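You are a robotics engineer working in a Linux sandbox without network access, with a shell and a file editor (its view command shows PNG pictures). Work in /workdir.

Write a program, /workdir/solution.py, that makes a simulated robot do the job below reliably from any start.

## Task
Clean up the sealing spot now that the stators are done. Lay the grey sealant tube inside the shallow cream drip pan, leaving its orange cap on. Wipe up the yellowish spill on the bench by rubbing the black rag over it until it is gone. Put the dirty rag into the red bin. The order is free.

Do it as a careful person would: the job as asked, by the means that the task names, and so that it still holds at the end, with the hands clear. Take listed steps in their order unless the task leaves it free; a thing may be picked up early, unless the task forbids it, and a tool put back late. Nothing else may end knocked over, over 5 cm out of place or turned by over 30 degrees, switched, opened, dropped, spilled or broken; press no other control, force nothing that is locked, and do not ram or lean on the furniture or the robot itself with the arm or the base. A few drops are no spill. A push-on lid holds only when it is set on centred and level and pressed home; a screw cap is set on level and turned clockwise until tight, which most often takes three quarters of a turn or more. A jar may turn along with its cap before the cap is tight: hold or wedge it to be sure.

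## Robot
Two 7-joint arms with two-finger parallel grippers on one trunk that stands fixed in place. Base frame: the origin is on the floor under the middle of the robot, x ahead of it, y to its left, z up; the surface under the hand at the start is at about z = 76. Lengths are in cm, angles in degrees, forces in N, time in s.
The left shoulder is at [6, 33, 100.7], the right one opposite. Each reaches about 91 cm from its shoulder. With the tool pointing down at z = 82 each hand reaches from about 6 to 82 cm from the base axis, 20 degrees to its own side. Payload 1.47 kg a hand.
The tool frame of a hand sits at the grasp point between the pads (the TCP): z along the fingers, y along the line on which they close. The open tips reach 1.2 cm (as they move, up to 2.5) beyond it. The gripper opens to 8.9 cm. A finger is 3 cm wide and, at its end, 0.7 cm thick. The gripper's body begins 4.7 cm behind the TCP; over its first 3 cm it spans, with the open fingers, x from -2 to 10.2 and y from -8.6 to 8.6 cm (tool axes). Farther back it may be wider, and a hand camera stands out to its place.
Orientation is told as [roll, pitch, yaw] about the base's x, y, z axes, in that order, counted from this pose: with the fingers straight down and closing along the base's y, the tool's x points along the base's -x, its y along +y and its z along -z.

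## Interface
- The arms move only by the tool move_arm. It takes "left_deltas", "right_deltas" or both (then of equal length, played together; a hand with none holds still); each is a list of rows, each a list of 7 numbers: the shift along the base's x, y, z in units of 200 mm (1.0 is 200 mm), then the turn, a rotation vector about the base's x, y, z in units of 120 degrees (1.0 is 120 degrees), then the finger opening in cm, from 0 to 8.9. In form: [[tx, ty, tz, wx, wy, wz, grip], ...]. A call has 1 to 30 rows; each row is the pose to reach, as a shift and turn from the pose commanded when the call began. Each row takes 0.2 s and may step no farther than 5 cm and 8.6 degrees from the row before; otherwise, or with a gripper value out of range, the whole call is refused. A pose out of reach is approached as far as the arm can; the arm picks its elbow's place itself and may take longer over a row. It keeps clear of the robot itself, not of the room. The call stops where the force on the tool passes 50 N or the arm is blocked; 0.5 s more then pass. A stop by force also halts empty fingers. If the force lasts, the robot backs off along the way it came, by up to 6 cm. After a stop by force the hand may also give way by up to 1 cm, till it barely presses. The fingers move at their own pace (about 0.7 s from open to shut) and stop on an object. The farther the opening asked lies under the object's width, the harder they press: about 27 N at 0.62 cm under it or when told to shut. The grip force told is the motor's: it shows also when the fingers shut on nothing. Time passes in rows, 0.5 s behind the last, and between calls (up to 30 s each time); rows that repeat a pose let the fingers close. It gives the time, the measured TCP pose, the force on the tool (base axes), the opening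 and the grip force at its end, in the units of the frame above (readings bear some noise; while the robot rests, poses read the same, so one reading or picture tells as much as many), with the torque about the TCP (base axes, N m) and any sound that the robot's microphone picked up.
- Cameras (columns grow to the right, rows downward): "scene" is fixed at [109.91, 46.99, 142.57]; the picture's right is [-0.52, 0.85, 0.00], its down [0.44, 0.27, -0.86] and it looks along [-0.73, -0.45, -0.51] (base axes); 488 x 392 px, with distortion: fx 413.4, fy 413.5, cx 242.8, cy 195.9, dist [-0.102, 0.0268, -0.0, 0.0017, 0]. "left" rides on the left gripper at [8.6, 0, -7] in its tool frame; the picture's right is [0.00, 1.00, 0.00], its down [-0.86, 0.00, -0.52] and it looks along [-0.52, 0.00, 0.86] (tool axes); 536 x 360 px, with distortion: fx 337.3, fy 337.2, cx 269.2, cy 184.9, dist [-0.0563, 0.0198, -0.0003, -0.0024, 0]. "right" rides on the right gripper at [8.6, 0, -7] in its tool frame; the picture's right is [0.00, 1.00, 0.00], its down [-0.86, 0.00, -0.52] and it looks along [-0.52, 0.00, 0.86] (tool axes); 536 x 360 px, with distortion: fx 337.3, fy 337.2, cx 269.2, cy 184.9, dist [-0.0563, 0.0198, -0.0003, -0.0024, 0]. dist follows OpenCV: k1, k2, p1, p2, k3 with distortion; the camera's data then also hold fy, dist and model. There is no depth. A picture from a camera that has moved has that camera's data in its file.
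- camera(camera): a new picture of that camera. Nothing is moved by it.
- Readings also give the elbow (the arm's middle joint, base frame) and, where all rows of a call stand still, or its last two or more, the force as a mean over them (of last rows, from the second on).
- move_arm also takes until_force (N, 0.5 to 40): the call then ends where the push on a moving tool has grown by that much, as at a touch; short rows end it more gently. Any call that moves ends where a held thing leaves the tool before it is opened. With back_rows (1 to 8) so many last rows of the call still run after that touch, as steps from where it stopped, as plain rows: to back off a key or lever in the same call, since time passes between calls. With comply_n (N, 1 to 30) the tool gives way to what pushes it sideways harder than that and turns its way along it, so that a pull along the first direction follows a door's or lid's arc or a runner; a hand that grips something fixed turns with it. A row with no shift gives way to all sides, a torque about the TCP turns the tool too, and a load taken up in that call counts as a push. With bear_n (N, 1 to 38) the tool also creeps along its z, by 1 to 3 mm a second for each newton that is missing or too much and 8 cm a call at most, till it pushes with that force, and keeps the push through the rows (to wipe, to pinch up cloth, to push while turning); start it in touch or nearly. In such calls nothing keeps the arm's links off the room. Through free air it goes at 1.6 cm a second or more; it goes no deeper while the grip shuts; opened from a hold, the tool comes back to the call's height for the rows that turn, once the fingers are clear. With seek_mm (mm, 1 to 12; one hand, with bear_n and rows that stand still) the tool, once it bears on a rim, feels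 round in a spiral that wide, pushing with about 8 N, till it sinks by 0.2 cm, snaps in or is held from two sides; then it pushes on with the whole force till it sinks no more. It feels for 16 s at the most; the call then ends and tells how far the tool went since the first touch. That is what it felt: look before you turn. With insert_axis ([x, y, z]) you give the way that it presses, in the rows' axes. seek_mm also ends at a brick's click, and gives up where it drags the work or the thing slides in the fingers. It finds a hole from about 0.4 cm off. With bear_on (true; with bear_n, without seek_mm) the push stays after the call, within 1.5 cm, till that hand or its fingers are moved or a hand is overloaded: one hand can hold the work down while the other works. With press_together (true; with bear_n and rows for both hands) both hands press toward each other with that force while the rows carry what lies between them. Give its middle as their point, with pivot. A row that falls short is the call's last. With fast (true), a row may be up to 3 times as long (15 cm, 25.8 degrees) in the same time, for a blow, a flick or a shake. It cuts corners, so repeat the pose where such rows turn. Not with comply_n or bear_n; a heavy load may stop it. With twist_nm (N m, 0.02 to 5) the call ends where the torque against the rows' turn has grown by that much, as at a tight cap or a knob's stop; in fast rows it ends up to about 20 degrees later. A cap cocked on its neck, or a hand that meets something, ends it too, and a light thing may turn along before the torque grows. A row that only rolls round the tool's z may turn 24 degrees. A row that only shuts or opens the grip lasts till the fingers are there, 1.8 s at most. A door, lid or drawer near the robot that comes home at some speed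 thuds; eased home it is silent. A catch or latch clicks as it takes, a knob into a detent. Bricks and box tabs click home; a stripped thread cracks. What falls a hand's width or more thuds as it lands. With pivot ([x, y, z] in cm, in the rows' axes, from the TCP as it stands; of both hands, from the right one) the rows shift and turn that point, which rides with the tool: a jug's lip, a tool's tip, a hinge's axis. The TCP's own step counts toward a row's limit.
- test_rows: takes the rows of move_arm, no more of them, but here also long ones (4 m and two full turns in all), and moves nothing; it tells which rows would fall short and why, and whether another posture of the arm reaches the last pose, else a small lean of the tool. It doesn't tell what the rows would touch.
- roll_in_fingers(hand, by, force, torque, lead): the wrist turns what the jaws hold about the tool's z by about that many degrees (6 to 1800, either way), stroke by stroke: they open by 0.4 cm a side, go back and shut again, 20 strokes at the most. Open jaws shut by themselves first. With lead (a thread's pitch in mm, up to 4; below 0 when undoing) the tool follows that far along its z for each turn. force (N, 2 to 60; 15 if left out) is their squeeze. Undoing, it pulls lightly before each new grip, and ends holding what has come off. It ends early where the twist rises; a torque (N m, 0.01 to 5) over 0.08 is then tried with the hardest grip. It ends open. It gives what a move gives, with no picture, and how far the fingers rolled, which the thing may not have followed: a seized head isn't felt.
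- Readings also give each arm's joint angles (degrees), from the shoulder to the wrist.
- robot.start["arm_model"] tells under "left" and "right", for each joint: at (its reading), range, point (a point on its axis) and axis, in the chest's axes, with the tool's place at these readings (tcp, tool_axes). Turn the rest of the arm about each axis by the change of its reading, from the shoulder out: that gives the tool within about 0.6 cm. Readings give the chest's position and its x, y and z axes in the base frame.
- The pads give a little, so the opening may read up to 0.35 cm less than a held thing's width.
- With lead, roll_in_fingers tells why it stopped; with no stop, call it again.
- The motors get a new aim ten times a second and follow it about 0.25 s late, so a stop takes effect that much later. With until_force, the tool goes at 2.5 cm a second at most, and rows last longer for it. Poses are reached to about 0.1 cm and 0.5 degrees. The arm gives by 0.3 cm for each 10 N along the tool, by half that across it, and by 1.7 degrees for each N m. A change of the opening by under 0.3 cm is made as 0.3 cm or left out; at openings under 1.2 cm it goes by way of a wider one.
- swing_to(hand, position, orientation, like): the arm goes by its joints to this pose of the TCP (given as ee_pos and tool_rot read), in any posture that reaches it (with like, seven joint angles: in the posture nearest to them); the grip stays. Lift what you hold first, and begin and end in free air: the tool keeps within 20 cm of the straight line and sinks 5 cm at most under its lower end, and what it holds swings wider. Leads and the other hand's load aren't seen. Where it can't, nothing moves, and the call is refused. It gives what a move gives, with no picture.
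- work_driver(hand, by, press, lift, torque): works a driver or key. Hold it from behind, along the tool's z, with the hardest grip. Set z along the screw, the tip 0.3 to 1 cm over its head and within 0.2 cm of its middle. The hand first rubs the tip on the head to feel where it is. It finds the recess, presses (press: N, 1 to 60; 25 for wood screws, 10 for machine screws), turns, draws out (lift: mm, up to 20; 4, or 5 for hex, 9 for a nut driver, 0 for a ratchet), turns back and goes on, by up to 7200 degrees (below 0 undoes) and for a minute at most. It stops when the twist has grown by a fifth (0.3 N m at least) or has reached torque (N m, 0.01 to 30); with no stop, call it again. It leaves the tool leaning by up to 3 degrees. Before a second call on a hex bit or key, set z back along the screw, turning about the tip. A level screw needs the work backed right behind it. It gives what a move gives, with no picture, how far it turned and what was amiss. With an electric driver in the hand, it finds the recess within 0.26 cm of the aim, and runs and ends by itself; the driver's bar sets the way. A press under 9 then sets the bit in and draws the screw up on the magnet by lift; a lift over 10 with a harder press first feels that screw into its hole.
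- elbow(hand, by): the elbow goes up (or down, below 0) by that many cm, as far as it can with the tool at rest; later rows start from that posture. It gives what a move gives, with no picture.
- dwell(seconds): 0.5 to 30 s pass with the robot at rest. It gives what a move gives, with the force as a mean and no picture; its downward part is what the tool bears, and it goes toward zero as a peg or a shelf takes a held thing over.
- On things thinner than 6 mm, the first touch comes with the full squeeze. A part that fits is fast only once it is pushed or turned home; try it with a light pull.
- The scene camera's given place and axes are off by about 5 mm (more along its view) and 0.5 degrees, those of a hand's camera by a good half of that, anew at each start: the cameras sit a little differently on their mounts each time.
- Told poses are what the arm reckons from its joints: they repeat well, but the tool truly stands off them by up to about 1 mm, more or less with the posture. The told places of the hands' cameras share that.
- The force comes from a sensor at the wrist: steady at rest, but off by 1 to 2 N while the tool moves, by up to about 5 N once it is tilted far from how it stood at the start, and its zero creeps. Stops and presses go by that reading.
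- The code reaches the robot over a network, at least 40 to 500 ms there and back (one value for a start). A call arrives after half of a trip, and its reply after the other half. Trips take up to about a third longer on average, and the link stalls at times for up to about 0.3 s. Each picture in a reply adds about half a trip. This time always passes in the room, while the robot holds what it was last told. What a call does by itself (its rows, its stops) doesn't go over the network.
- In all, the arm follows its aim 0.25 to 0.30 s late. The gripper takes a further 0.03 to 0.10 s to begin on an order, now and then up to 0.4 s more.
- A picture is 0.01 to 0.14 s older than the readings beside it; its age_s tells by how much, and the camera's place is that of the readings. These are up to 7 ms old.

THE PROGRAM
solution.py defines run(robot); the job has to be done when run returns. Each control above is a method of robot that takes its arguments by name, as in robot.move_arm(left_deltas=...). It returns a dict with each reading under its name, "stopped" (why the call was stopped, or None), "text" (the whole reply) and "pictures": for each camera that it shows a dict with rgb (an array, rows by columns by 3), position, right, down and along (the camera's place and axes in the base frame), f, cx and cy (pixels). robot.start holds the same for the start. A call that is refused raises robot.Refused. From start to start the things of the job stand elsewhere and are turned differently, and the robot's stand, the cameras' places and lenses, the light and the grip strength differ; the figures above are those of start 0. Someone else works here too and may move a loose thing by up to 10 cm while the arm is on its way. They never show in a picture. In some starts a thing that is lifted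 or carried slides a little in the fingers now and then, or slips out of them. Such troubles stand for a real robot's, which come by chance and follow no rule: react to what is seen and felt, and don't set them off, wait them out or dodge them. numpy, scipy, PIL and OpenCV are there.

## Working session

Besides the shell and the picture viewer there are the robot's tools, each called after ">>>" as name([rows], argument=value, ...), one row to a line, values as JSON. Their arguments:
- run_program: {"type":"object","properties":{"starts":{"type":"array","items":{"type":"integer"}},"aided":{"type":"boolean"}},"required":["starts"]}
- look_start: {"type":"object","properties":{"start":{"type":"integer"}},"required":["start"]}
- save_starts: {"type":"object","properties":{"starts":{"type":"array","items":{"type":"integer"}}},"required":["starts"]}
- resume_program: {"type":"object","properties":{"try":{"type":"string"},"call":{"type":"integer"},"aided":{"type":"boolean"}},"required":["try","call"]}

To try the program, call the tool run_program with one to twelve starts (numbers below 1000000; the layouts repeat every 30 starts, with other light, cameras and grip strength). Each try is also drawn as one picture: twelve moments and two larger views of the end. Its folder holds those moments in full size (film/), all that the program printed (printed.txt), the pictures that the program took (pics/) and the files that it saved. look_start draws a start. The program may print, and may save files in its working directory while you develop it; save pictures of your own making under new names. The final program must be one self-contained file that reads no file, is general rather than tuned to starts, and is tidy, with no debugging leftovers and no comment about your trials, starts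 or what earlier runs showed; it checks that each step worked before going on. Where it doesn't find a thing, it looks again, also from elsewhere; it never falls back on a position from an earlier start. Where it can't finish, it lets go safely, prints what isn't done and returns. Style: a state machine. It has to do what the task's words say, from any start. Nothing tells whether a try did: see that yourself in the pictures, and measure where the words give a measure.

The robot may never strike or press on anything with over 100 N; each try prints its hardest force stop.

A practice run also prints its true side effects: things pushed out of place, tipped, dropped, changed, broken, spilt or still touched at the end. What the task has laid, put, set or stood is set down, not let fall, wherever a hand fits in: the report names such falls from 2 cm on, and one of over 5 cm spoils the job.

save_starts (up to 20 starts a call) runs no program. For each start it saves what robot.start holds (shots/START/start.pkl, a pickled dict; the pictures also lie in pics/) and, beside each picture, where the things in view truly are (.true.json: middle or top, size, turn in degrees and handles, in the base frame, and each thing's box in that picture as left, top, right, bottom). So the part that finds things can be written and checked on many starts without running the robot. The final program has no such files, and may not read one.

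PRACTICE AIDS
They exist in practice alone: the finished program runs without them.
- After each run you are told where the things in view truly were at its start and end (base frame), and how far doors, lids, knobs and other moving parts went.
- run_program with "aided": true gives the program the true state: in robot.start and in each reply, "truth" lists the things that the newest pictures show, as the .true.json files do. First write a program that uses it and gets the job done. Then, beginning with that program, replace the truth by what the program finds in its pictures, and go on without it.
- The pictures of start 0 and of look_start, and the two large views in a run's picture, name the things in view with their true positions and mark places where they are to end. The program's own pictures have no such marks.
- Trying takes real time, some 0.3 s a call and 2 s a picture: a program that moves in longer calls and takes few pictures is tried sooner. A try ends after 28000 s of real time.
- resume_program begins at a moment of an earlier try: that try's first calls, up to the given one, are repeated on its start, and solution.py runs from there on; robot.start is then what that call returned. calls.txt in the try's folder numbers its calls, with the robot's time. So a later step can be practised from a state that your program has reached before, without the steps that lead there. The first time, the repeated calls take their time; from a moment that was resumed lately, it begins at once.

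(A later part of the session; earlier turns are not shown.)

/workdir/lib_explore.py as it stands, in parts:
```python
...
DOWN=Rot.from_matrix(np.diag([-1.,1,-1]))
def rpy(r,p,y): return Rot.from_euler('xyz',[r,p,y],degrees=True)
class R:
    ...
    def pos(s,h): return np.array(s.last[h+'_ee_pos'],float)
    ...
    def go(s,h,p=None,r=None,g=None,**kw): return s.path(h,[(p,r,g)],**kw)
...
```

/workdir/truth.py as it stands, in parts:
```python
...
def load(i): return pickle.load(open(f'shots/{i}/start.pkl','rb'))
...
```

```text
open right 1 {} t 19.7 pos [58.8, -15.12, 79.29] rot [0.1, -0.1, -44.9] F [-0.4, -0.1, 0.1] T [0.01, -0.07, 0.01] open 4.99 ff 0.1 stop None pics []
look pan right 8 {} t 21.9 pos [50.65, -14.02, 101.96] rot [-0.1, -0.1, -0.4] F [0.1, 0.2, 0.0] T [-0.04, 0.03, -0.01] open 8.87 ff 0.0 stop None pics []
look spill right 6 {} t 23.8 pos [47.99, -34.56, 94.03] rot [0.0, 0.2, 0.1] F [0.1, 0.2, -0.5] T [-0.04, 0.01, 0.0] open 8.87 ff 0.0 stop None pics []
look rag right 9 {} t 26.4 pos [35.06, -3.11, 100.03] rot [-0.2, 0.1, 0.0] F [0.6, 0.0, -0.2] T [0.0, 0.08, 0.0] open 8.87 ff 0.0 stop None pics []
low rag right 5 {} t 28.1 pos [39.97, -3.11, 82.99] rot [0.2, 0.2, 19.9] F [-0.5, -0.1, 0.2] T [0.01, -0.08, 0.0] open 6.99 ff 0.0 stop None pics []
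over bin right 17 {} t 32.4 pos [38.67, 27.28, 92.96] rot [1.5, 2.8, -89.8] F [-0.3, 0.5, 0.0] T [-0.06, -0.03, 0.0] open 4.0 ff 0.1 stop None pics []
low bin right 2 {} t 33.9 pos [38.71, 27.28, 87.06] rot [1.4, 2.8, -89.7] F [0.2, 0.3, 0.0] T [-0.05, 0.03, 0.0] open 4.0 ff 0.0 stop None pics []

start 8: the program ran to its end; ended at 42 s after 33 calls; force stops 0; side effects: none; picture: runs/007_start8/film.png
truly, at the start (base frame, cm): sealant tube middle [44.3, -13.0, 77.2], turned 0.0 degrees; drip pan middle [62.7, -4.0, 76.8], turned -89.0 degrees; rag middle [45.0, 6.9, 76.9], its own corners [[37.1, 8.0, 76.1], [38.3, -1.1, 76.6], [53.6, 7.8, 77.0], [51.6, 13.3, 76.0]], 59% lying open; reject bin middle [46.1, 26.1, 79.7], turned -91.0 degrees; sealed stator middle [44.0, -40.3, 80.2], turned 157.0 degrees; nozzle cap middle [51.1, -13.0, 77.8], turned 0.0 degrees; test button middle [61.0, 27.0, 81.4], slid to -0.0 (shut 0.0, open 0.4); bare stator middle [43.8, -40.6, 77.4], turned -109.0 degrees; bare stator middle [55.0, -40.4, 80.2], turned -90.0 degrees; grooved block middle [65.0, 13.0, 76.5], turned -90.0 degrees
truly, at the end (base frame, cm): sealant tube middle [62.8, -3.9, 77.5], turned -44.0 degrees; drip pan middle [62.7, -4.0, 76.8], turned -89.0 degrees; rag middle [45.0, 6.9, 76.9], its own corners [[37.1, 8.0, 76.1], [38.3, -1.1, 76.6], [53.6, 7.8, 77.0], [51.6, 13.3, 76.0]], 59% lying open; reject bin middle [46.1, 26.1, 79.7], turned -91.0 degrees; test button middle [61.0, 27.0, 81.4], slid to -0.0 (shut 0.0, open 0.4); tester power switch middle [65.8, 32.0, 82.2], turned to -0.0 degrees (shut 0.0, open 50.0); tester lid middle [64.2, 41.5, 84.7], turned to -0.0 degrees (shut 0.0, open 95.0); contact pad middle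 [64.5, 41.5, 83.7], slid to -0.0 (shut 0.0, open 0.3); grooved block middle [65.0, 13.0, 76.5], turned -90.0 degrees; insulation tester middle [68.0, 36.0, 82.7], turned -90.0 degrees; tool drawer middle [54.3, 48.0, 66.4], slid to 0.0 (shut 0.0, open 30.0); rubber stamp middle [41.0, 74.0, 79.9], turned -86.0 degrees; pad of batch slips middle [42.5, 59.0, 76.4], turned -86.0 degrees; marker pen middle [57.0, 58.5, 76.9], turned -8.0 degrees; ink pad middle [58.5, 71.5, 76.8], turned -90.0 degrees; solvent spray middle [85.5, 13.5, 89.5], turned -82.0 degrees
truly, parts that move: test button slides from 0 (shut) to 4 (open) mm: -0 at the start, -0 to -0 on the way, -0 at the end; tester lid turns from 0 (shut) to 95 (open) degrees: -0 at the start, -0 to -0 on the way, -0 at the end; contact pad slides from 0 (shut) to 3 (open) mm: -0 at the start, -0 to -0 on the way, -0 at the end; tester power switch turns from 0 (shut) to 50 (open) degrees: -0 at the start, -0 to -0 on the way, -0 at the end; tool drawer slides from 0 (shut) to 300 (open) mm: 0 at the start, 0 to 0 on the way, 0 at the end
3 {} t 8.4 pos [45.85, -13.0, 87.99] rot [0.1, 0.1, 0.0] F [-0.3, 0.1, 0.1] T [-0.02, -0.05, 0.0] open 5.99 ff 0.0 stop None pics []
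low right 2 {} t 10.1 pos [45.8, -13.02, 82.45] rot [0.1, 0.0, -0.1] F [-0.1, 0.0, 0.0] T [0.0, -0.01, 0.0] open 5.99 ff 0.1 stop None pics []
down right 6 {'until_force': 4} t 12.8 pos [45.79, -12.93, 78.89] rot [0.1, 0.0, 0.0] F [0.1, -0.1, 0.1] T [0.01, 0.01, 0.0] open 5.99 ff 0.1 stop None pics []
close right 1 {} t 14.2 pos [45.77, -12.93, 78.9] rot [0.1, -0.1, 0.0] F [0.0, -0.1, 0.0] T [0.02, 0.0, 0.0] open 2.73 ff 24.9 stop None pics []
lift right 3 {} t 15.7 pos [45.77, -12.98, 83.01] rot [0.2, -0.1, 0.0] F [-0.6, 0.3, -0.9] T [-0.04, -0.12, -0.01] open 2.73 ff 24.5 stop None pics []
   CHANGE lift sealant tube [44.3, -12.9, 77.2] 4.0 -> [44.3, -12.9, 81.3] 5.0
carry right 8 {} t 19.0 pos [63.76, -5.04, 82.91] rot [0.2, -0.1, -44.9] F [0.0, -0.5, -0.6] T [0.05, -0.03, 0.0] open 2.73 ff 24.8 stop None pics []
   CHANGE carry sealant tube [44.3, -13.0, 81.2] 4.0 -> [62.7, -3.9, 81.2] -39.0
lay right 10 {'until_force': 3} t 22.7 pos [63.83, -5.02, 79.3] rot [0.3, -0.1, -44.8] F [-0.2, -0.2, 0.0] T [0.0, 0.0, 0.0] open 2.73 ff 25.2 stop stopped in row 10 (right hand): the force on the tool changed by as much as was asked; the commanded pose now lies on the row's line, as far along as the tool got pics []
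   CHANGE lay sealant tube [62.7, -3.9, 81.2] -39.0 -> [62.8, -3.9, 77.5] -38.0
open right 1 {} t 23.9 pos [63.82, -5.02, 79.3] rot [0.2, -0.1, -44.8] F [-0.2, 0.0, -0.3] T [-0.01, -0.02, -0.01] open 5.0 ff 0.1 stop None pics []
look pan right 8 {} t 26.4 pos [55.62, -4.02, 102.05] rot [-0.2, -0.3, -0.1] F [-0.5, -0.1, -0.1] T [0.01, -0.07, -0.01] open 8.88 ff 0.0 stop None pics []
look spill right 6 {} t 28.9 pos [52.96, -24.53, 93.94] rot [0.1, 0.2, 0.1] F [-0.2, -0.2, -0.2] T [0.03, -0.03, -0.02] open 8.88 ff 0.1 stop None pics []
look rag right 9 {} t 31.9 pos [40.02, 6.87, 100.01] rot [-0.2, 0.1, -0.1] F [-0.1, -0.3, 0.1] T [0.04, -0.02, 0.0] open 8.88 ff 0.1 stop None pics []
low rag right 5 {} t 34.2 pos [45.06, 6.86, 83.02] rot [0.1, 0.1, 19.8] F [-0.1, -0.4, -0.2] T [0.05, 0.0, 0.01] open 6.99 ff 0.0 stop None pics []
over bin right 17 {} t 39.0 pos [46.12, 26.1, 92.99] rot [5.7, 8.4, -89.5] F [-0.3, -0.2, -0.1] T [0.02, -0.05, 0.0] open 4.0 ff 0.0 stop None pics []
low bin right 2 {} t 41.6 pos [46.07, 26.12, 87.03] rot [5.7, 8.4, -89.3] F [-0.1, 0.0, 0.4] T [-0.01, -0.02, 0.0] open 4.0 ff 0.1 stop None pics []

start 9: the program ran to its end; ended at 39 s after 33 calls; force stops 0; side effects: none; picture: runs/007_start9/film.png
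truly, at the start (base frame, cm): sealant tube middle [39.3, -23.0, 77.2], turned 0.0 degrees; drip pan middle [57.7, -14.0, 76.8], turned -89.0 degrees; rag middle [40.0, -3.1, 76.9], its own corners [[32.1, -2.0, 76.1], [33.3, -11.1, 76.6], [48.6, -2.2, 77.0], [46.6, 3.3, 76.0]], 59% lying open; reject bin middle [38.7, 17.6, 79.7], turned 94.0 degrees; nozzle cap middle [46.1, -23.0, 77.8], turned 0.0 degrees; test button middle [56.0, 17.0, 81.4], slid to -0.0 (shut 0.0, open 0.4); grooved block middle [60.0, 3.0, 76.5], turned -90.0 degrees; sealed stator middle [39.0, -50.2, 80.2], turned 157.0 degrees; tester power switch middle [60.8, 22.0, 82.2], turned to -0.0 degrees (shut 0.0, open 50.0); bare stator middle [50.0, -50.4, 80.2], turned -90.0 degrees; bare stator middle [38.8, -50.6, 77.4], turned -109.0 degrees; bare stator middle [49.8, -50.6, 77.4], turned -58.0 degrees; tester lid middle [59.2, 31.5, 84.7], turned to -0.0 degrees (shut 0.0, open 95.0); contact pad middle [59.5, 31.5, 83.7], slid to -0.0 (shut 0.0, open 0.3); solvent spray middle [80.5, 3.5, 89.5], turned -82.0 degrees; insulation tester middle [63.0, 26.0, 82.7], turned -90.0 degrees
truly, at the end (base frame, cm): sealant tube middle [57.7, -13.9, 77.5], turned -45.0 degrees; drip pan middle [57.7, -14.0, 76.8], turned -89.0 degrees; rag middle [40.0, -3.1, 76.9], its own corners [[32.1, -2.0, 76.1], [33.3, -11.1, 76.6], [48.6, -2.2, 77.0], [46.6, 3.3, 76.0]], 59% lying open; reject bin middle [41.1, 21.2, 79.7], turned 96.0 degrees; test button middle [56.0, 17.0, 81.4], slid to -0.0 (shut 0.0, open 0.4); tester power switch middle [60.8, 22.0, 82.2], turned to -0.0 degrees (shut 0.0, open 50.0); tester lid middle [59.2, 31.5, 84.7], turned to -0.0 degrees (shut 0.0, open 95.0); contact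 pad middle [59.5, 31.5, 83.7], slid to -0.0 (shut 0.0, open 0.3); grooved block middle [60.0, 3.0, 76.5], turned -90.0 degrees; insulation tester middle [63.0, 26.0, 82.7], turned -90.0 degrees; rubber stamp middle [36.0, 64.0, 79.9], turned -86.0 degrees; pad of batch slips middle [37.5, 49.0, 76.4], turned -86.0 degrees; marker pen middle [52.0, 48.5, 76.9], turned -8.0 degrees; ink pad middle [53.5, 61.5, 76.8], turned -90.0 degrees; nozzle cap middle [62.6, -18.7, 78.1], turned -45.0 degrees; solvent spray trigger middle [80.0, 7.1, 98.5], turned to -0.0 degrees (shut 0.0, open 20.0)
truly, parts that move: test button slides from 0 (shut) to 4 (open) mm: -0 at the start, -0 to -0 on the way, -0 at the end; tester power switch turns from 0 (shut) to 50 (open) degrees: -0 at the start, -0 to -0 on the way, -0 at the end; tester lid turns from 0 (shut) to 95 (open) degrees: -0 at the start, -0 to -0 on the way, -0 at the end; contact pad slides from 0 (shut) to 3 (open) mm: -0 at the start, -0 to -0 on the way, -0 at the end; solvent spray trigger turns from 0 (shut) to 20 (open) degrees: -0 at the start, -0 to -0 on the way, -0 at the end
n 6.0 ff 0.1 stop None pics []
low right 2 {} t 9.7 pos [40.9, -22.95, 82.57] rot [0.0, 0.0, -0.1] F [-0.3, -0.2, 0.0] T [0.02, -0.04, 0.01] open 6.0 ff 0.0 stop None pics []
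down right 7 {'until_force': 4} t 12.2 pos [40.79, -23.03, 78.87] rot [0.1, -0.1, 0.0] F [-0.7, 0.3, -0.2] T [-0.05, -0.1, 0.01] open 6.0 ff 0.1 stop None pics []
close right 1 {} t 13.6 pos [40.79, -23.02, 78.87] rot [0.1, -0.1, 0.0] F [-0.4, 0.1, -0.1] T [-0.01, -0.05, 0.0] open 2.73 ff 23.9 stop None pics []
lift right 3 {} t 14.9 pos [40.76, -23.02, 82.85] rot [0.1, -0.1, 0.0] F [-0.3, -0.4, -0.9] T [0.06, -0.06, 0.0] open 2.73 ff 24.2 stop None pics []
   CHANGE lift sealant tube [39.3, -23.0, 77.2] 6.0 -> [39.3, -23.0, 81.2] 6.0
carry right 8 {} t 18.0 pos [58.79, -15.04, 83.0] rot [0.1, -0.2, -44.9] F [-0.3, 0.1, -0.6] T [-0.04, -0.05, 0.0] open 2.73 ff 23.4 stop None pics []
   CHANGE carry sealant tube [39.3, -23.0, 81.2] 6.0 -> [57.7, -13.9, 81.3] -38.0
lay right 11 {'until_force': 3} t 21.4 pos [58.74, -15.0, 79.22] rot [0.1, -0.1, -44.9] F [-0.5, -0.3, 0.4] T [0.04, -0.01, 0.02] open 2.73 ff 23.7 stop stopped in row 10 (right hand): the force on the tool changed by as much as was asked; the commanded pose now lies on the row's line, as far along as the tool got pics []
   CHANGE lay sealant tube [57.7, -13.9, 81.3] -38.0 -> [57.7, -13.9, 77.5] -37.0
open right 1 {} t 22.5 pos [58.74, -15.0, 79.22] rot [0.1, -0.1, -44.9] F [-0.1, -0.2, -0.1] T [0.03, -0.01, 0.01] open 5.01 ff 0.0 stop None pics []
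look pan right 8 {} t 24.9 pos [50.7, -14.03, 101.98] rot [-0.3, 0.0, -0.2] F [-0.6, -0.1, -0.1] T [0.02, -0.07, 0.0] open 8.88 ff 0.1 stop None pics []
look spill right 6 {} t 27.1 pos [47.97, -34.62, 94.04] rot [0.2, -0.1, -0.1] F [-0.4, 0.4, -0.1] T [-0.05, -0.06, 0.01] open 8.88 ff 0.0 stop None pics []
look rag right 9 {} t 30.0 pos [35.09, -3.05, 100.02] rot [-0.1, 0.2, 0.2] F [0.0, -0.2, -0.9] T [0.04, -0.01, 0.0] open 8.88 ff 0.1 stop None pics []
low rag right 5 {} t 32.0 pos [40.01, -3.18, 83.02] rot [-0.2, -0.1, 20.1] F [0.0, -0.1, 0.0] T [0.02, -0.02, 0.01] open 6.99 ff 0.0 stop None pics []
over bin right 17 {} t 36.5 pos [38.66, 17.62, 92.95] rot [0.2, -0.1, -90.3] F [-0.4, -0.2, 0.1] T [0.03, -0.07, 0.01] open 3.99 ff 0.1 stop None pics []
low bin right 2 {} t 38.7 pos [38.65, 17.6, 86.96] rot [0.2, -0.1, -90.1] F [-0.3, 0.2, 0.0] T [-0.03, -0.03, 0.0] open 3.99 ff 0.1 stop None pics []
   CHANGE low bin reject bin [38.7, 17.6, 79.7] 94.0 -> [41.1, 21.2, 79.7] 96.0

start 10: the program ran to its end; ended at 41 s after 33 calls; force stops 0; side effects: none; picture: runs/007_start10/film.png
truly, at the start (base frame, cm): sealant tube middle [39.3, -18.0, 77.2], turned 0.0 degrees; drip pan middle [57.7, -9.0, 76.8], turned -89.0 degrees; rag middle [40.0, 1.9, 76.9], its own corners [[32.1, 3.0, 76.1], [33.3, -6.1, 76.6], [48.6, 2.8, 77.0], [46.6, 8.3, 76.0]], 59% lying open; reject bin middle [38.6, 27.8, 79.7], turned -105.0 degrees; nozzle cap middle [46.1, -18.0, 77.8], turned 0.0 degrees; sealed stator middle [39.0, -45.2, 80.2], turned 157.0 degrees; bare stator middle [50.0, -45.4, 80.2], turned -90.0 degrees; bare stator middle [38.8, -45.6, 77.4], turned -109.0 degrees; bare stator middle [49.8, -45.6, 77.4], turned -58.0 degrees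; test button middle [56.0, 22.0, 81.4], slid to -0.0 (shut 0.0, open 0.4); bare stator middle [61.0, -45.5, 80.2], turned 160.0 degrees; tester power switch middle [60.8, 27.0, 82.2], turned to -0.0 degrees (shut 0.0, open 50.0); bare stator middle [60.8, -45.5, 77.4], turned -7.0 degrees; grooved block middle [60.0, 8.0, 76.5], turned -90.0 degrees; sealed stator middle [39.0, -57.5, 80.2], turned -62.0 degrees
truly, at the end (base frame, cm): sealant tube middle [57.7, -8.9, 77.5], turned -45.0 degrees; drip pan middle [57.7, -9.0, 76.8], turned -89.0 degrees; rag middle [40.0, 1.9, 76.9], its own corners [[32.1, 3.0, 76.1], [33.3, -6.1, 76.6], [48.6, 2.8, 77.0], [46.6, 8.3, 76.0]], 59% lying open; reject bin middle [38.6, 27.8, 79.7], turned -105.0 degrees; test button middle [56.0, 22.0, 81.4], slid to -0.0 (shut 0.0, open 0.4); tester lid middle [59.2, 36.5, 84.7], turned to -0.0 degrees (shut 0.0, open 95.0); tester power switch middle [60.8, 27.0, 82.2], turned to -0.0 degrees (shut 0.0, open 50.0); contact pad middle [59.5, 36.5, 83.7], slid to -0.0 (shut 0.0, open 0.3); insulation tester middle [63.0, 31.0, 82.7], turned -90.0 degrees; pad of batch slips middle [37.5, 54.0, 76.4], turned -86.0 degrees; marker pen middle [52.0, 53.5, 76.9], turned -8.0 degrees; grooved block middle [60.0, 8.0, 76.5], turned -90.0 degrees; rubber stamp middle [36.0, 69.0, 79.9], turned -86.0 degrees; ink pad middle [53.5, 66.5, 76.8], turned -90.0 degrees
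truly, parts that move: test button slides from 0 (shut) to 4 (open) mm: -0 at the start, -0 to -0 on the way, -0 at the end; tester power switch turns from 0 (shut) to 50 (open) degrees: -0 at the start, -0 to -0 on the way, -0 at the end; tester lid turns from 0 (shut) to 95 (open) degrees: -0 at the start, -0 to -0 on the way, -0 at the end; contact pad slides from 0 (shut) to 3 (open) mm: -0 at the start, -0 to -0 on the way, -0 at the end; solvent spray trigger turns from 0 (shut) to 20 (open) degrees: -0 at the start, -0 to -0 on the way, -0 at the end
p None pics []
hover right 3 {} t 7.8 pos [40.74, -18.0, 87.98] rot [-0.1, 0.2, 0.0] F [0.2, 0.0, -0.2] T [0.0, 0.04, 0.0] open 6.01 ff 0.1 stop None pics []
low right 2 {} t 9.3 pos [40.83, -17.98, 82.56] rot [-0.1, 0.1, 0.0] F [0.1, -0.4, -0.2] T [0.05, 0.0, 0.0] open 6.01 ff 0.0 stop None pics []
down right 7 {'until_force': 4} t 12.0 pos [40.78, -18.02, 78.78] rot [0.0, 0.0, 0.0] F [0.0, 0.2, 0.1] T [-0.03, 0.01, 0.0] open 6.01 ff 0.0 stop None pics []
close right 1 {} t 13.4 pos [40.78, -18.02, 78.79] rot [0.0, 0.0, 0.0] F [-0.1, 0.0, 0.0] T [-0.01, 0.0, 0.0] open 2.72 ff 23.2 stop None pics []
lift right 3 {} t 14.8 pos [40.77, -17.99, 82.84] rot [0.0, 0.0, 0.0] F [0.1, 0.1, -1.0] T [-0.01, 0.0, 0.0] open 2.72 ff 24.0 stop None pics []
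   CHANGE lift sealant tube [39.3, -18.0, 77.2] 4.0 -> [39.3, -18.0, 81.2] 5.0
carry right 8 {} t 18.1 pos [58.8, -10.09, 82.93] rot [-0.2, -0.1, -45.2] F [0.1, 0.0, -0.7] T [-0.02, 0.0, 0.0] open 2.72 ff 23.6 stop None pics []
   CHANGE carry sealant tube [39.3, -18.0, 81.2] 5.0 -> [57.7, -9.0, 81.3] -43.0
lay right 10 {'until_force': 3} t 21.5 pos [58.76, -9.98, 79.17] rot [-0.1, 0.0, -45.1] F [0.0, 0.0, 0.5] T [0.0, -0.02, 0.0] open 2.72 ff 23.8 stop stopped in row 10 (right hand): the force on the tool changed by as much as was asked; the commanded pose now lies on the row's line, as far along as the tool got pics []
   CHANGE lay sealant tube [57.7, -9.0, 81.4] -42.0 -> [57.7, -8.9, 77.5] -42.0
open right 1 {} t 22.7 pos [58.76, -9.98, 79.17] rot [-0.1, 0.0, -45.1] F [0.0, 0.0, 0.2] T [0.0, 0.0, 0.01] open 5.0 ff 0.0 stop None pics []
look pan right 8 {} t 25.3 pos [50.72, -9.06, 102.01] rot [0.4, -0.2, 0.0] F [-0.1, 0.0, 0.0] T [-0.01, -0.01, 0.0] open 8.88 ff 0.0 stop None pics []
look spill right 6 {} t 27.7 pos [47.91, -29.55, 93.94] rot [0.0, -0.1, 0.2] F [-0.1, 0.3, -0.2] T [-0.06, -0.01, -0.01] open 8.88 ff 0.1 stop None pics []
look rag right 9 {} t 30.7 pos [35.1, 1.88, 100.11] rot [-0.3, 0.2, -0.1] F [0.4, 0.0, 0.1] T [0.02, 0.05, 0.0] open 8.88 ff 0.1 stop None pics []
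low rag right 5 {} t 32.9 pos [40.01, 1.87, 82.94] rot [0.0, 0.3, 20.0] F [0.4, 0.4, 0.0] T [-0.07, 0.06, -0.01] open 7.0 ff 0.0 stop None pics []
over bin right 17 {} t 37.5 pos [38.59, 27.8, 93.02] rot [2.1, 3.9, -90.1] F [0.3, 0.2, 0.5] T [-0.05, 0.03, 0.0] open 4.0 ff 0.0 stop None pics []
low bin right 2 {} t 40.0 pos [38.56, 27.83, 87.02] rot [2.2, 3.9, -89.8] F [0.5, 0.0, 0.5] T [0.0, 0.07, -0.01] open 4.0 ff 0.1 stop None pics []

start 11: the program ran to its end; ended at 30 s after 33 calls; force stops 0; side effects: none; picture: runs/007_start11/film.png
truly, at the start (base frame, cm): sealant tube middle [39.3, -23.0, 77.2], turned 0.0 degrees; drip pan middle [57.7, -14.0, 76.8], turned -89.0 degrees; rag middle [40.0, -3.1, 76.9], its own corners [[32.1, -2.0, 76.1], [33.3, -11.1, 76.6], [48.6, -2.2, 77.0], [46.6, 3.3, 76.0]], 59% lying open; reject bin middle [39.1, 18.7, 79.7], turned 86.0 degrees; nozzle cap middle [46.1, -23.0, 77.8], turned 0.0 degrees; sealed stator middle [39.0, -50.2, 80.2], turned 157.0 degrees; bare stator middle [50.0, -50.4, 80.2], turned -90.0 degrees; test button middle [56.0, 17.0, 81.4], slid to -0.0 (shut 0.0, open 0.4); bare stator middle [38.8, -50.6, 77.4], turned -109.0 degrees; bare stator middle [49.8, -50.6, 77.4], turned -58.0 degrees; bare stator middle [61.0, -50.5, 80.2], turned 160.0 degrees; tester power switch middle [60.8, 22.0, 82.2], turned to -0.0 degrees (shut 0.0, open 50.0); grooved block middle [60.0, 3.0, 76.5], turned -90.0 degrees; bare stator middle [60.8, -50.5, 77.4], turned -7.0 degrees; sealed stator middle [39.0, -62.5, 80.2], turned -62.0 degrees; tester lid middle [59.2, 31.5, 84.7], turned to -0.0 degrees (shut 0.0, open 95.0)
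truly, at the end (base frame, cm): sealant tube middle [51.5, -17.3, 78.0], turned -153.0 degrees; drip pan middle [57.7, -14.0, 76.8], turned -89.0 degrees; rag middle [40.0, -3.1, 76.9], its own corners [[32.1, -2.0, 76.1], [33.3, -11.1, 76.6], [48.6, -2.2, 77.0], [46.6, 3.3, 76.0]], 59% lying open; reject bin middle [39.1, 18.7, 79.7], turned 86.0 degrees; test button middle [56.0, 17.0, 81.4], slid to -0.0 (shut 0.0, open 0.4); grooved block middle [60.0, 3.0, 76.5], turned -90.0 degrees; rubber stamp middle [36.0, 64.0, 79.9], turned -86.0 degrees; tester power switch middle [60.8, 22.0, 82.2], turned to -0.0 degrees (shut 0.0, open 50.0); nozzle cap middle [57.4, -20.8, 77.4], turned -153.0 degrees; pad of batch slips middle [37.5, 49.0, 76.4], turned -86.0 degrees; tester lid middle [59.2, 31.5, 84.7], turned to -0.0 degrees (shut 0.0, open 95.0); ink pad middle [53.5, 61.5, 76.8], turned -90.0 degrees; contact pad middle [59.5, 31.5, 83.7], slid to -0.0 (shut 0.0, open 0.3); insulation tester middle [63.0, 26.0, 82.7], turned -90.0 degrees; marker pen middle [52.0, 48.5, 76.9], turned -8.0 degrees; solvent spray trigger middle [80.0, 7.1, 98.5], turned to -0.0 degrees (shut 0.0, open 20.0)
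truly, parts that move: test button slides from 0 (shut) to 4 (open) mm: -0 at the start, -0 to -0 on the way, -0 at the end; tester power switch turns from 0 (shut) to 50 (open) degrees: -0 at the start, -0 to -0 on the way, -0 at the end; tester lid turns from 0 (shut) to 95 (open) degrees: -0 at the start, -0 to -0 on the way, -0 at the end; solvent spray trigger turns from 0 (shut) to 20 (open) degrees: -0 at the start, -0 to -0 on the way, -0 at the end; contact pad slides from 0 (shut) to 3 (open) mm: -0 at the start, -0 to -0 on the way, -0 at the end
0.4, -0.3, 0.3] T [0.05, -0.05, 0.0] open 6.0 ff 0.0 stop None pics []
hover right 3 {} t 7.5 pos [40.82, -22.98, 88.07] rot [0.0, 0.2, 0.1] F [-0.2, 0.2, 0.0] T [-0.03, -0.03, 0.01] open 6.0 ff 0.2 stop None pics []
low right 2 {} t 8.7 pos [40.72, -23.05, 82.47] rot [0.0, 0.1, 0.0] F [-0.3, 0.0, 0.2] T [-0.01, -0.04, 0.0] open 6.0 ff 0.0 stop None pics []
down right 6 {'until_force': 4} t 10.9 pos [40.88, -22.96, 78.87] rot [0.0, 0.0, 0.0] F [0.0, 0.0, 0.0] T [-0.01, 0.0, 0.01] open 6.0 ff 0.0 stop None pics []
close right 1 {} t 12.2 pos [40.87, -22.96, 78.88] rot [0.0, 0.0, 0.0] F [-0.3, 0.1, 0.0] T [-0.01, -0.02, 0.0] open 2.72 ff 23.0 stop None pics []
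lift right 3 {} t 13.4 pos [40.88, -23.03, 82.91] rot [0.0, 0.0, 0.0] F [-0.2, 0.2, -1.0] T [-0.05, -0.03, 0.0] open 2.72 ff 23.1 stop None pics []
   CHANGE lift sealant tube [39.3, -23.0, 77.2] 6.0 -> [39.3, -23.0, 81.2] 5.0
carry right 8 {} t 15.5 pos [51.37, -18.3, 82.88] rot [0.2, 0.2, -26.4] F [-0.2, 0.2, -0.6] T [-0.05, -0.04, 0.01] open 2.72 ff 22.7 stop None pics []
   CHANGE carry sealant tube [39.3, -23.0, 81.2] 6.0 -> [50.0, -17.6, 81.2] -18.0
lay right 19 {'until_force': 3} t 16.8 pos [51.67, -18.05, 82.6] rot [0.3, 0.1, -25.9] F [-0.1, 0.1, -0.4] T [-0.02, -0.02, 0.0] open 2.72 ff 22.7 stop None pics []
   CHANGE lay sealant tube [49.9, -17.6, 81.2] -18.0 -> [50.2, -17.3, 80.9] -17.0
open right 1 {} t 18.1 pos [51.67, -18.04, 82.59] rot [-0.2, 0.2, -25.9] F [-0.1, 0.0, 0.0] T [-0.01, -0.01, 0.01] open 5.0 ff 0.0 stop None pics []
   CHANGE open sealant tube [50.2, -17.3, 80.9] -17.0 -> [51.5, -17.3, 78.0] -153.0
look pan right 6 {} t 19.9 pos [50.68, -14.06, 102.1] rot [0.1, -0.2, 0.0] F [-0.3, -0.2, 0.1] T [0.01, -0.02, 0.01] open 8.87 ff 0.0 stop None pics []
look spill right 6 {} t 21.9 pos [47.99, -34.56, 93.9] rot [0.2, 0.2, 0.1] F [-0.2, 0.0, -0.3] T [0.0, -0.02, 0.01] open 8.87 ff 0.1 stop None pics []
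look rag right 9 {} t 24.5 pos [35.01, -3.06, 100.04] rot [-0.4, -0.1, -0.1] F [0.4, -0.1, -0.5] T [0.01, 0.06, 0.0] open 8.87 ff 0.0 stop None pics []
low rag right 5 {} t 26.2 pos [39.99, -3.1, 83.0] rot [0.2, 0.1, 20.0] F [-0.5, 0.0, 0.1] T [0.0, -0.08, 0.01] open 7.0 ff 0.1 stop None pics []
over bin right 17 {} t 28.2 pos [39.88, 0.99, 93.03] rot [0.1, -0.2, -0.4] F [-0.1, -0.2, 0.0] T [0.03, 0.0, 0.01] open 4.0 ff 0.1 stop None pics []
low bin right 5 {} t 29.5 pos [39.85, 1.1, 92.89] rot [0.2, -0.1, -0.3] F [0.0, 0.0, -0.1] T [0.0, 0.0, 0.01] open 4.0 ff 0.0 stop None pics []

start 13: the program ran to its end; ended at 44 s after 33 calls; force stops 0; side effects: none; picture: runs/007_start13/film.png
truly, at the start (base frame, cm): sealant tube middle [49.3, -18.0, 77.2], turned 0.0 degrees; drip pan middle [67.7, -9.0, 76.8], turned -89.0 degrees; rag middle [50.0, 1.9, 76.9], its own corners [[42.1, 3.0, 76.1], [43.3, -6.1, 76.6], [58.6, 2.8, 77.0], [56.6, 8.3, 76.0]], 59% lying open; reject bin middle [51.0, 33.2, 79.7], turned 91.0 degrees; nozzle cap middle [56.1, -18.0, 77.8], turned 0.0 degrees; sealed stator middle [49.0, -45.3, 80.2], turned 157.0 degrees; bare stator middle [48.8, -45.6, 77.4], turned -109.0 degrees; bare stator middle [60.0, -45.4, 80.2], turned -90.0 degrees; bare stator middle [59.8, -45.6, 77.4], turned -58.0 degrees; test button middle [66.0, 22.0, 81.4], slid to -0.0 (shut 0.0, open 0.4)
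truly, at the end (base frame, cm): sealant tube middle [67.7, -9.0, 77.5], turned -45.0 degrees; drip pan middle [67.7, -9.0, 76.8], turned -89.0 degrees; rag middle [50.0, 1.9, 76.9], its own corners [[42.1, 3.0, 76.1], [43.3, -6.1, 76.6], [58.6, 2.8, 77.0], [56.6, 8.3, 76.0]], 59% lying open; reject bin middle [51.0, 33.2, 79.7], turned 91.0 degrees; test button middle [66.0, 22.0, 81.4], slid to -0.0 (shut 0.0, open 0.4); tester power switch middle [70.8, 27.0, 82.2], turned to -0.0 degrees (shut 0.0, open 50.0); grooved block middle [70.0, 8.0, 76.5], turned -90.0 degrees; tester lid middle [69.2, 36.5, 84.7], turned to -0.0 degrees (shut 0.0, open 95.0); contact pad middle [69.5, 36.5, 83.7], slid to -0.0 (shut 0.0, open 0.3); insulation tester middle [73.0, 31.0, 82.7], turned -90.0 degrees; rubber stamp middle [46.0, 69.0, 79.9], turned -86.0 degrees; pad of batch slips middle [47.5, 54.0, 76.4], turned -86.0 degrees; nozzle cap middle [72.5, -13.8, 78.1], turned -45.0 degrees; tool drawer middle [59.3, 43.0, 66.4], slid to 0.0 (shut 0.0, open 30.0); solvent spray trigger middle [90.0, 12.1, 98.5], turned to -0.0 degrees (shut 0.0, open 20.0); solvent spray middle [90.5, 8.5, 89.5], turned -82.0 degrees
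truly, parts that move: test button slides from 0 (shut) to 4 (open) mm: -0 at the start, -0 to -0 on the way, -0 at the end; solvent spray trigger turns from 0 (shut) to 20 (open) degrees: -0 at the start, -0 to -0 on the way, -0 at the end; tester power switch turns from 0 (shut) to 50 (open) degrees: -0 at the start, -0 to -0 on the way, -0 at the end; tester lid turns from 0 (shut) to 95 (open) degrees: -0 at the start, -0 to -0 on the way, -0 at the end; contact pad slides from 0 (shut) to 3 (open) mm: -0 at the start, -0 to -0 on the way, -0 at the end; tool drawer slides from 0 (shut) to 300 (open) mm: 0 at the start, 0 to 0 on the way, 0 at the end
3 {} t 9.0 pos [50.87, -18.0, 88.05] rot [0.2, 0.1, 0.0] F [-0.2, 0.2, 0.2] T [0.0, -0.03, 0.01] open 6.01 ff 0.1 stop None pics []
low right 2 {} t 10.7 pos [50.71, -18.05, 82.48] rot [0.2, 0.0, 0.0] F [-0.3, 0.1, 0.2] T [-0.01, -0.04, 0.0] open 6.01 ff 0.1 stop None pics []
down right 6 {'until_force': 4} t 13.6 pos [50.88, -17.95, 78.87] rot [0.2, -0.1, 0.0] F [-0.1, -0.2, 0.0] T [0.01, -0.01, 0.0] open 6.01 ff 0.1 stop None pics []
close right 1 {} t 15.1 pos [50.85, -17.95, 78.85] rot [0.2, -0.1, 0.0] F [-0.2, 0.1, 0.3] T [-0.01, -0.03, 0.0] open 2.74 ff 22.3 stop None pics []
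lift right 3 {} t 16.6 pos [50.87, -17.97, 82.87] rot [0.2, -0.1, 0.0] F [-0.1, 0.0, -0.6] T [0.01, -0.03, 0.0] open 2.74 ff 22.8 stop None pics []
   CHANGE lift sealant tube [49.3, -17.9, 77.2] 6.0 -> [49.3, -18.0, 81.2] 6.0
carry right 8 {} t 20.1 pos [68.77, -10.06, 82.95] rot [-0.2, -0.2, -45.0] F [-0.1, -0.1, -0.7] T [0.01, -0.02, 0.0] open 2.74 ff 22.7 stop None pics []
   CHANGE carry sealant tube [49.3, -18.0, 81.2] 6.0 -> [67.6, -8.9, 81.3] -44.0
lay right 10 {'until_force': 3} t 23.8 pos [68.78, -10.08, 79.21] rot [-0.1, -0.1, -45.0] F [0.1, 0.1, 0.5] T [0.01, -0.02, 0.0] open 2.74 ff 22.7 stop stopped in row 10 (right hand): the force on the tool changed by as much as was asked; the commanded pose now lies on the row's line, as far along as the tool got pics []
   CHANGE lay sealant tube [67.6, -8.9, 81.4] -43.0 -> [67.7, -9.0, 77.5] -43.0
open right 1 {} t 25.3 pos [68.69, -10.11, 79.22] rot [-0.1, -0.1, -45.0] F [0.0, 0.0, -0.1] T [0.0, 0.0, 0.0] open 5.0 ff 0.1 stop None pics []
look pan right 8 {} t 27.7 pos [60.77, -8.97, 101.93] rot [-0.1, -0.1, 0.2] F [0.1, -0.9, -0.3] T [0.11, 0.02, 0.0] open 8.89 ff 0.1 stop None pics []
look spill right 6 {} t 31.1 pos [58.05, -29.44, 94.07] rot [0.2, 0.3, 0.0] F [-0.2, -0.3, 0.0] T [0.04, -0.02, 0.0] open 8.89 ff 0.1 stop None pics []
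look rag right 9 {} t 34.4 pos [44.94, 1.91, 100.01] rot [0.0, -0.2, -0.1] F [-0.4, 0.2, 0.1] T [-0.02, -0.04, 0.0] open 8.89 ff 0.0 stop None pics []
low rag right 5 {} t 36.9 pos [50.02, 1.83, 82.97] rot [-0.2, 0.0, 19.7] F [-0.1, -0.3, 0.2] T [0.04, -0.02, 0.01] open 6.98 ff 0.1 stop None pics []
over bin right 18 {} t 40.3 pos [50.39, 15.3, 93.07] rot [13.9, 5.9, -25.9] F [0.0, 0.2, -0.2] T [-0.03, 0.0, 0.0] open 4.0 ff 0.0 stop None pics []
low bin right 5 {} t 43.6 pos [50.35, 15.2, 93.06] rot [14.0, 6.0, -25.9] F [-0.2, -0.3, 0.1] T [0.05, -0.03, 0.0] open 4.0 ff 0.0 stop None pics []
```

```bash
cd /workdir; python3 - <<'E'
import pickle
for s in (3,11,2,13,1):
    L=pickle.load(open(f'runs/007_start{s}/log.pkl','rb'))
    print('start',s)
    for e in L:
        if e['cam']=='right' or e['tag']=='park' and e['cam']=='left':
            r=e['read']; print('  %-11s'%e['tag'],[round(a) for a in r['right_ee_pos']],[round(a) for a in r['right_joint angles']],[round(a) for a in r['right_elbow']])
E
```

```text
start 3Traceback (most recent call last):
  File "<stdin>", line 7, in <module>
KeyError: 'right_ee_pos'
```

View /workdir/runs/007_start3/film.png

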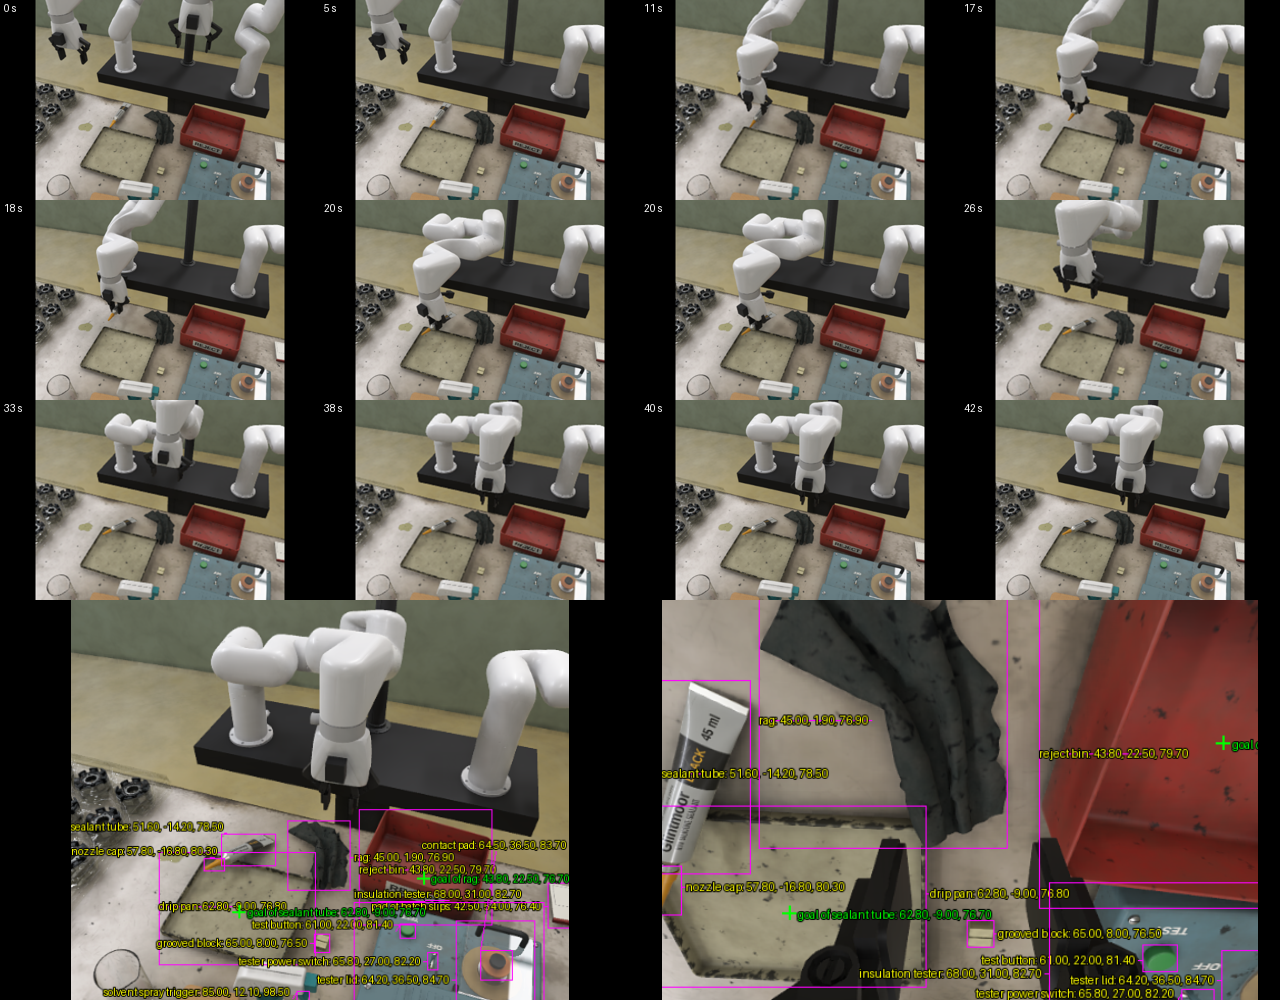

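```bash
cd /workdir; cat lib_explore.py > solution.py; cat >> solution.py <<'E'
import builtins
LOG=open('log.txt','w')
def print(*a): builtins.print(*a,file=LOG,flush=True)
NAMES=['sealant tube','drip pan','rag','reject bin']
def lean(p,yaw,tilt):
    d=np.array([p[0]-6,p[1]+33,0.]); d/=np.linalg.norm(d)
    return Rot.from_rotvec(np.radians(tilt)*np.cross([0,0,-1.],d))*rpy(0,0,yaw)
def overlook(p,h,yaw=-180):
    r=rpy(0,0,yaw)*rpy(0,31,0)
    return np.array([p[0],p[1],76+h])-(r*DOWN).apply([8.6,0,-7]),r
class B(R):
    def __init__(s,robot):
        super().__init__(robot); s.T={}; s.upd(robot.start,'start'); s.log=[]
    def upd(s,o,tag):
        for t in o.get('truth',[]):
            if t['name'] in NAMES:
                old=s.T.get(t['name'])
                if old and t['name']!='sealant tube' and np.linalg.norm(np.subtract(old['centre'],t['centre']))>0.3: print('   CHANGE',tag,t['name'],old['centre'],old.get('yaw'),'->',t['centre'],t.get('yaw'))
                s.T[t['name']]=t
    def path(s,h,pts,step=4.0,turn=8.0,tag='',**kw):
        rows=s.rows(h,pts,step,turn)
        L=s.last=s.r.move_arm(**{h+'_deltas':rows},**kw); s.upd(L,tag)
        extra=[l for l in L['text'].split('\n') if not l.startswith(('left','right_','right joints','chest','time_s'))]
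        print('%-10s'%tag,L['time_s'],[round(a) for a in L[h+'_ee_pos']],[round(a) for a in L[h+'_joint angles']],[round(a) for a in L[h+'_elbow']],[e[:200] for e in extra if 'as much as' not in e])
        return L
    def cam(s,c,tag=''):
        o=s.r.camera(camera=c); s.upd(o,'cam'); s.log.append(dict(tag=tag,cam=c,pic=o['pictures'][c],truth=dict(s.T),read={k:v for k,v in s.last.items() if k not in('pictures','truth','text')})); return o
    def c(s,n): return np.array(s.T[n]['centre'])
def run(robot):
    b=B(robot)
    try: work(b)
    finally: pickle.dump(b.log,open('log.pkl','wb'))
def work(b):
    t=b.c('sealant tube'); sp=t[:2]+[10.7,-11.6]
    b.go('left',[36,62,110],rpy(-35,0,0),tag='park'); b.cam('left','park'); b.cam('scene','park')
    b.go('right',[42,-20,105],rpy(0,0,-90),tag='turn')
    b.go('right',*overlook(t+[7,4,0],42),8.9,tag='look tube'); b.cam('right','look tube')
    g=t+[1.5,0,0]
    b.go('right',[g[0],g[1],88],rpy(0,0,-180),6.0,tag='hover'); b.cam('right','hover tube')
    b.go('right',[g[0],g[1],82.5],tag='low'); b.cam('right','low tube')
    b.go('right',[g[0],g[1],78.9],step=0.6,until_force=4,tag='down')
    b.go('right',g=1.8,tag='close')
    b.go('right',b.pos('right')+[0,0,4],step=1.5,tag='lift'); b.cam('right','held')
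    p=b.c('drip pan'); a=np.radians(45); q=p[:2]+1.5*np.array([np.cos(a),np.sin(a)])
    b.go('right',[q[0],q[1],83],rpy(0,0,-135),step=2.5,tag='carry'); b.cam('right','over pan'); b.cam('scene','over pan')
    b.go('right',[q[0],q[1],78],step=0.5,until_force=3,tag='lay')
    b.go('right',g=5.0,tag='open')
    b.path('right',[(b.pos('right')+[0,0,8],None,None),(*overlook(p,38),8.9)],tag='look pan'); b.cam('right','look pan')
    b.go('right',*overlook(sp,28),tag='look spill'); b.cam('right','look spill')
    r=b.c('rag')
    b.go('right',*overlook(r,36),tag='look rag'); b.cam('right','look rag')
    b.go('right',[r[0],r[1],83],rpy(0,0,-160),7.0,tag='low rag'); b.cam('right','low rag')
    b.path('right',[([r[0],r[1],90],None,None),([r[0],sp[1],90],rpy(0,0,-180),None),([sp[0],sp[1],81],None,0)],tag='at spill')
    b.path('right',[([sp[0],sp[1],92],None,None),([sp[0]-5,sp[1]+14,94],None,None)],tag='aside')
    p=b.c('reject bin')
    d=np.hypot(p[0]-6,p[1]+33); tilt=float(np.clip((d-67)*2.3,0,42))
    b.path('right',[([r[0],r[1],93],rpy(0,0,-120),None),([p[0],p[1],93],lean(p,-90,tilt),4.0)],tag='over bin'); b.cam('right','over bin'); b.cam('left','over bin'); b.cam('scene','over bin')
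    for z in (91,89,87,86.5,86.5):
        b.go('right',[p[0],p[1],z],tag='low bin')
    b.cam('right','low bin')
E
```

```text
(no output)
```

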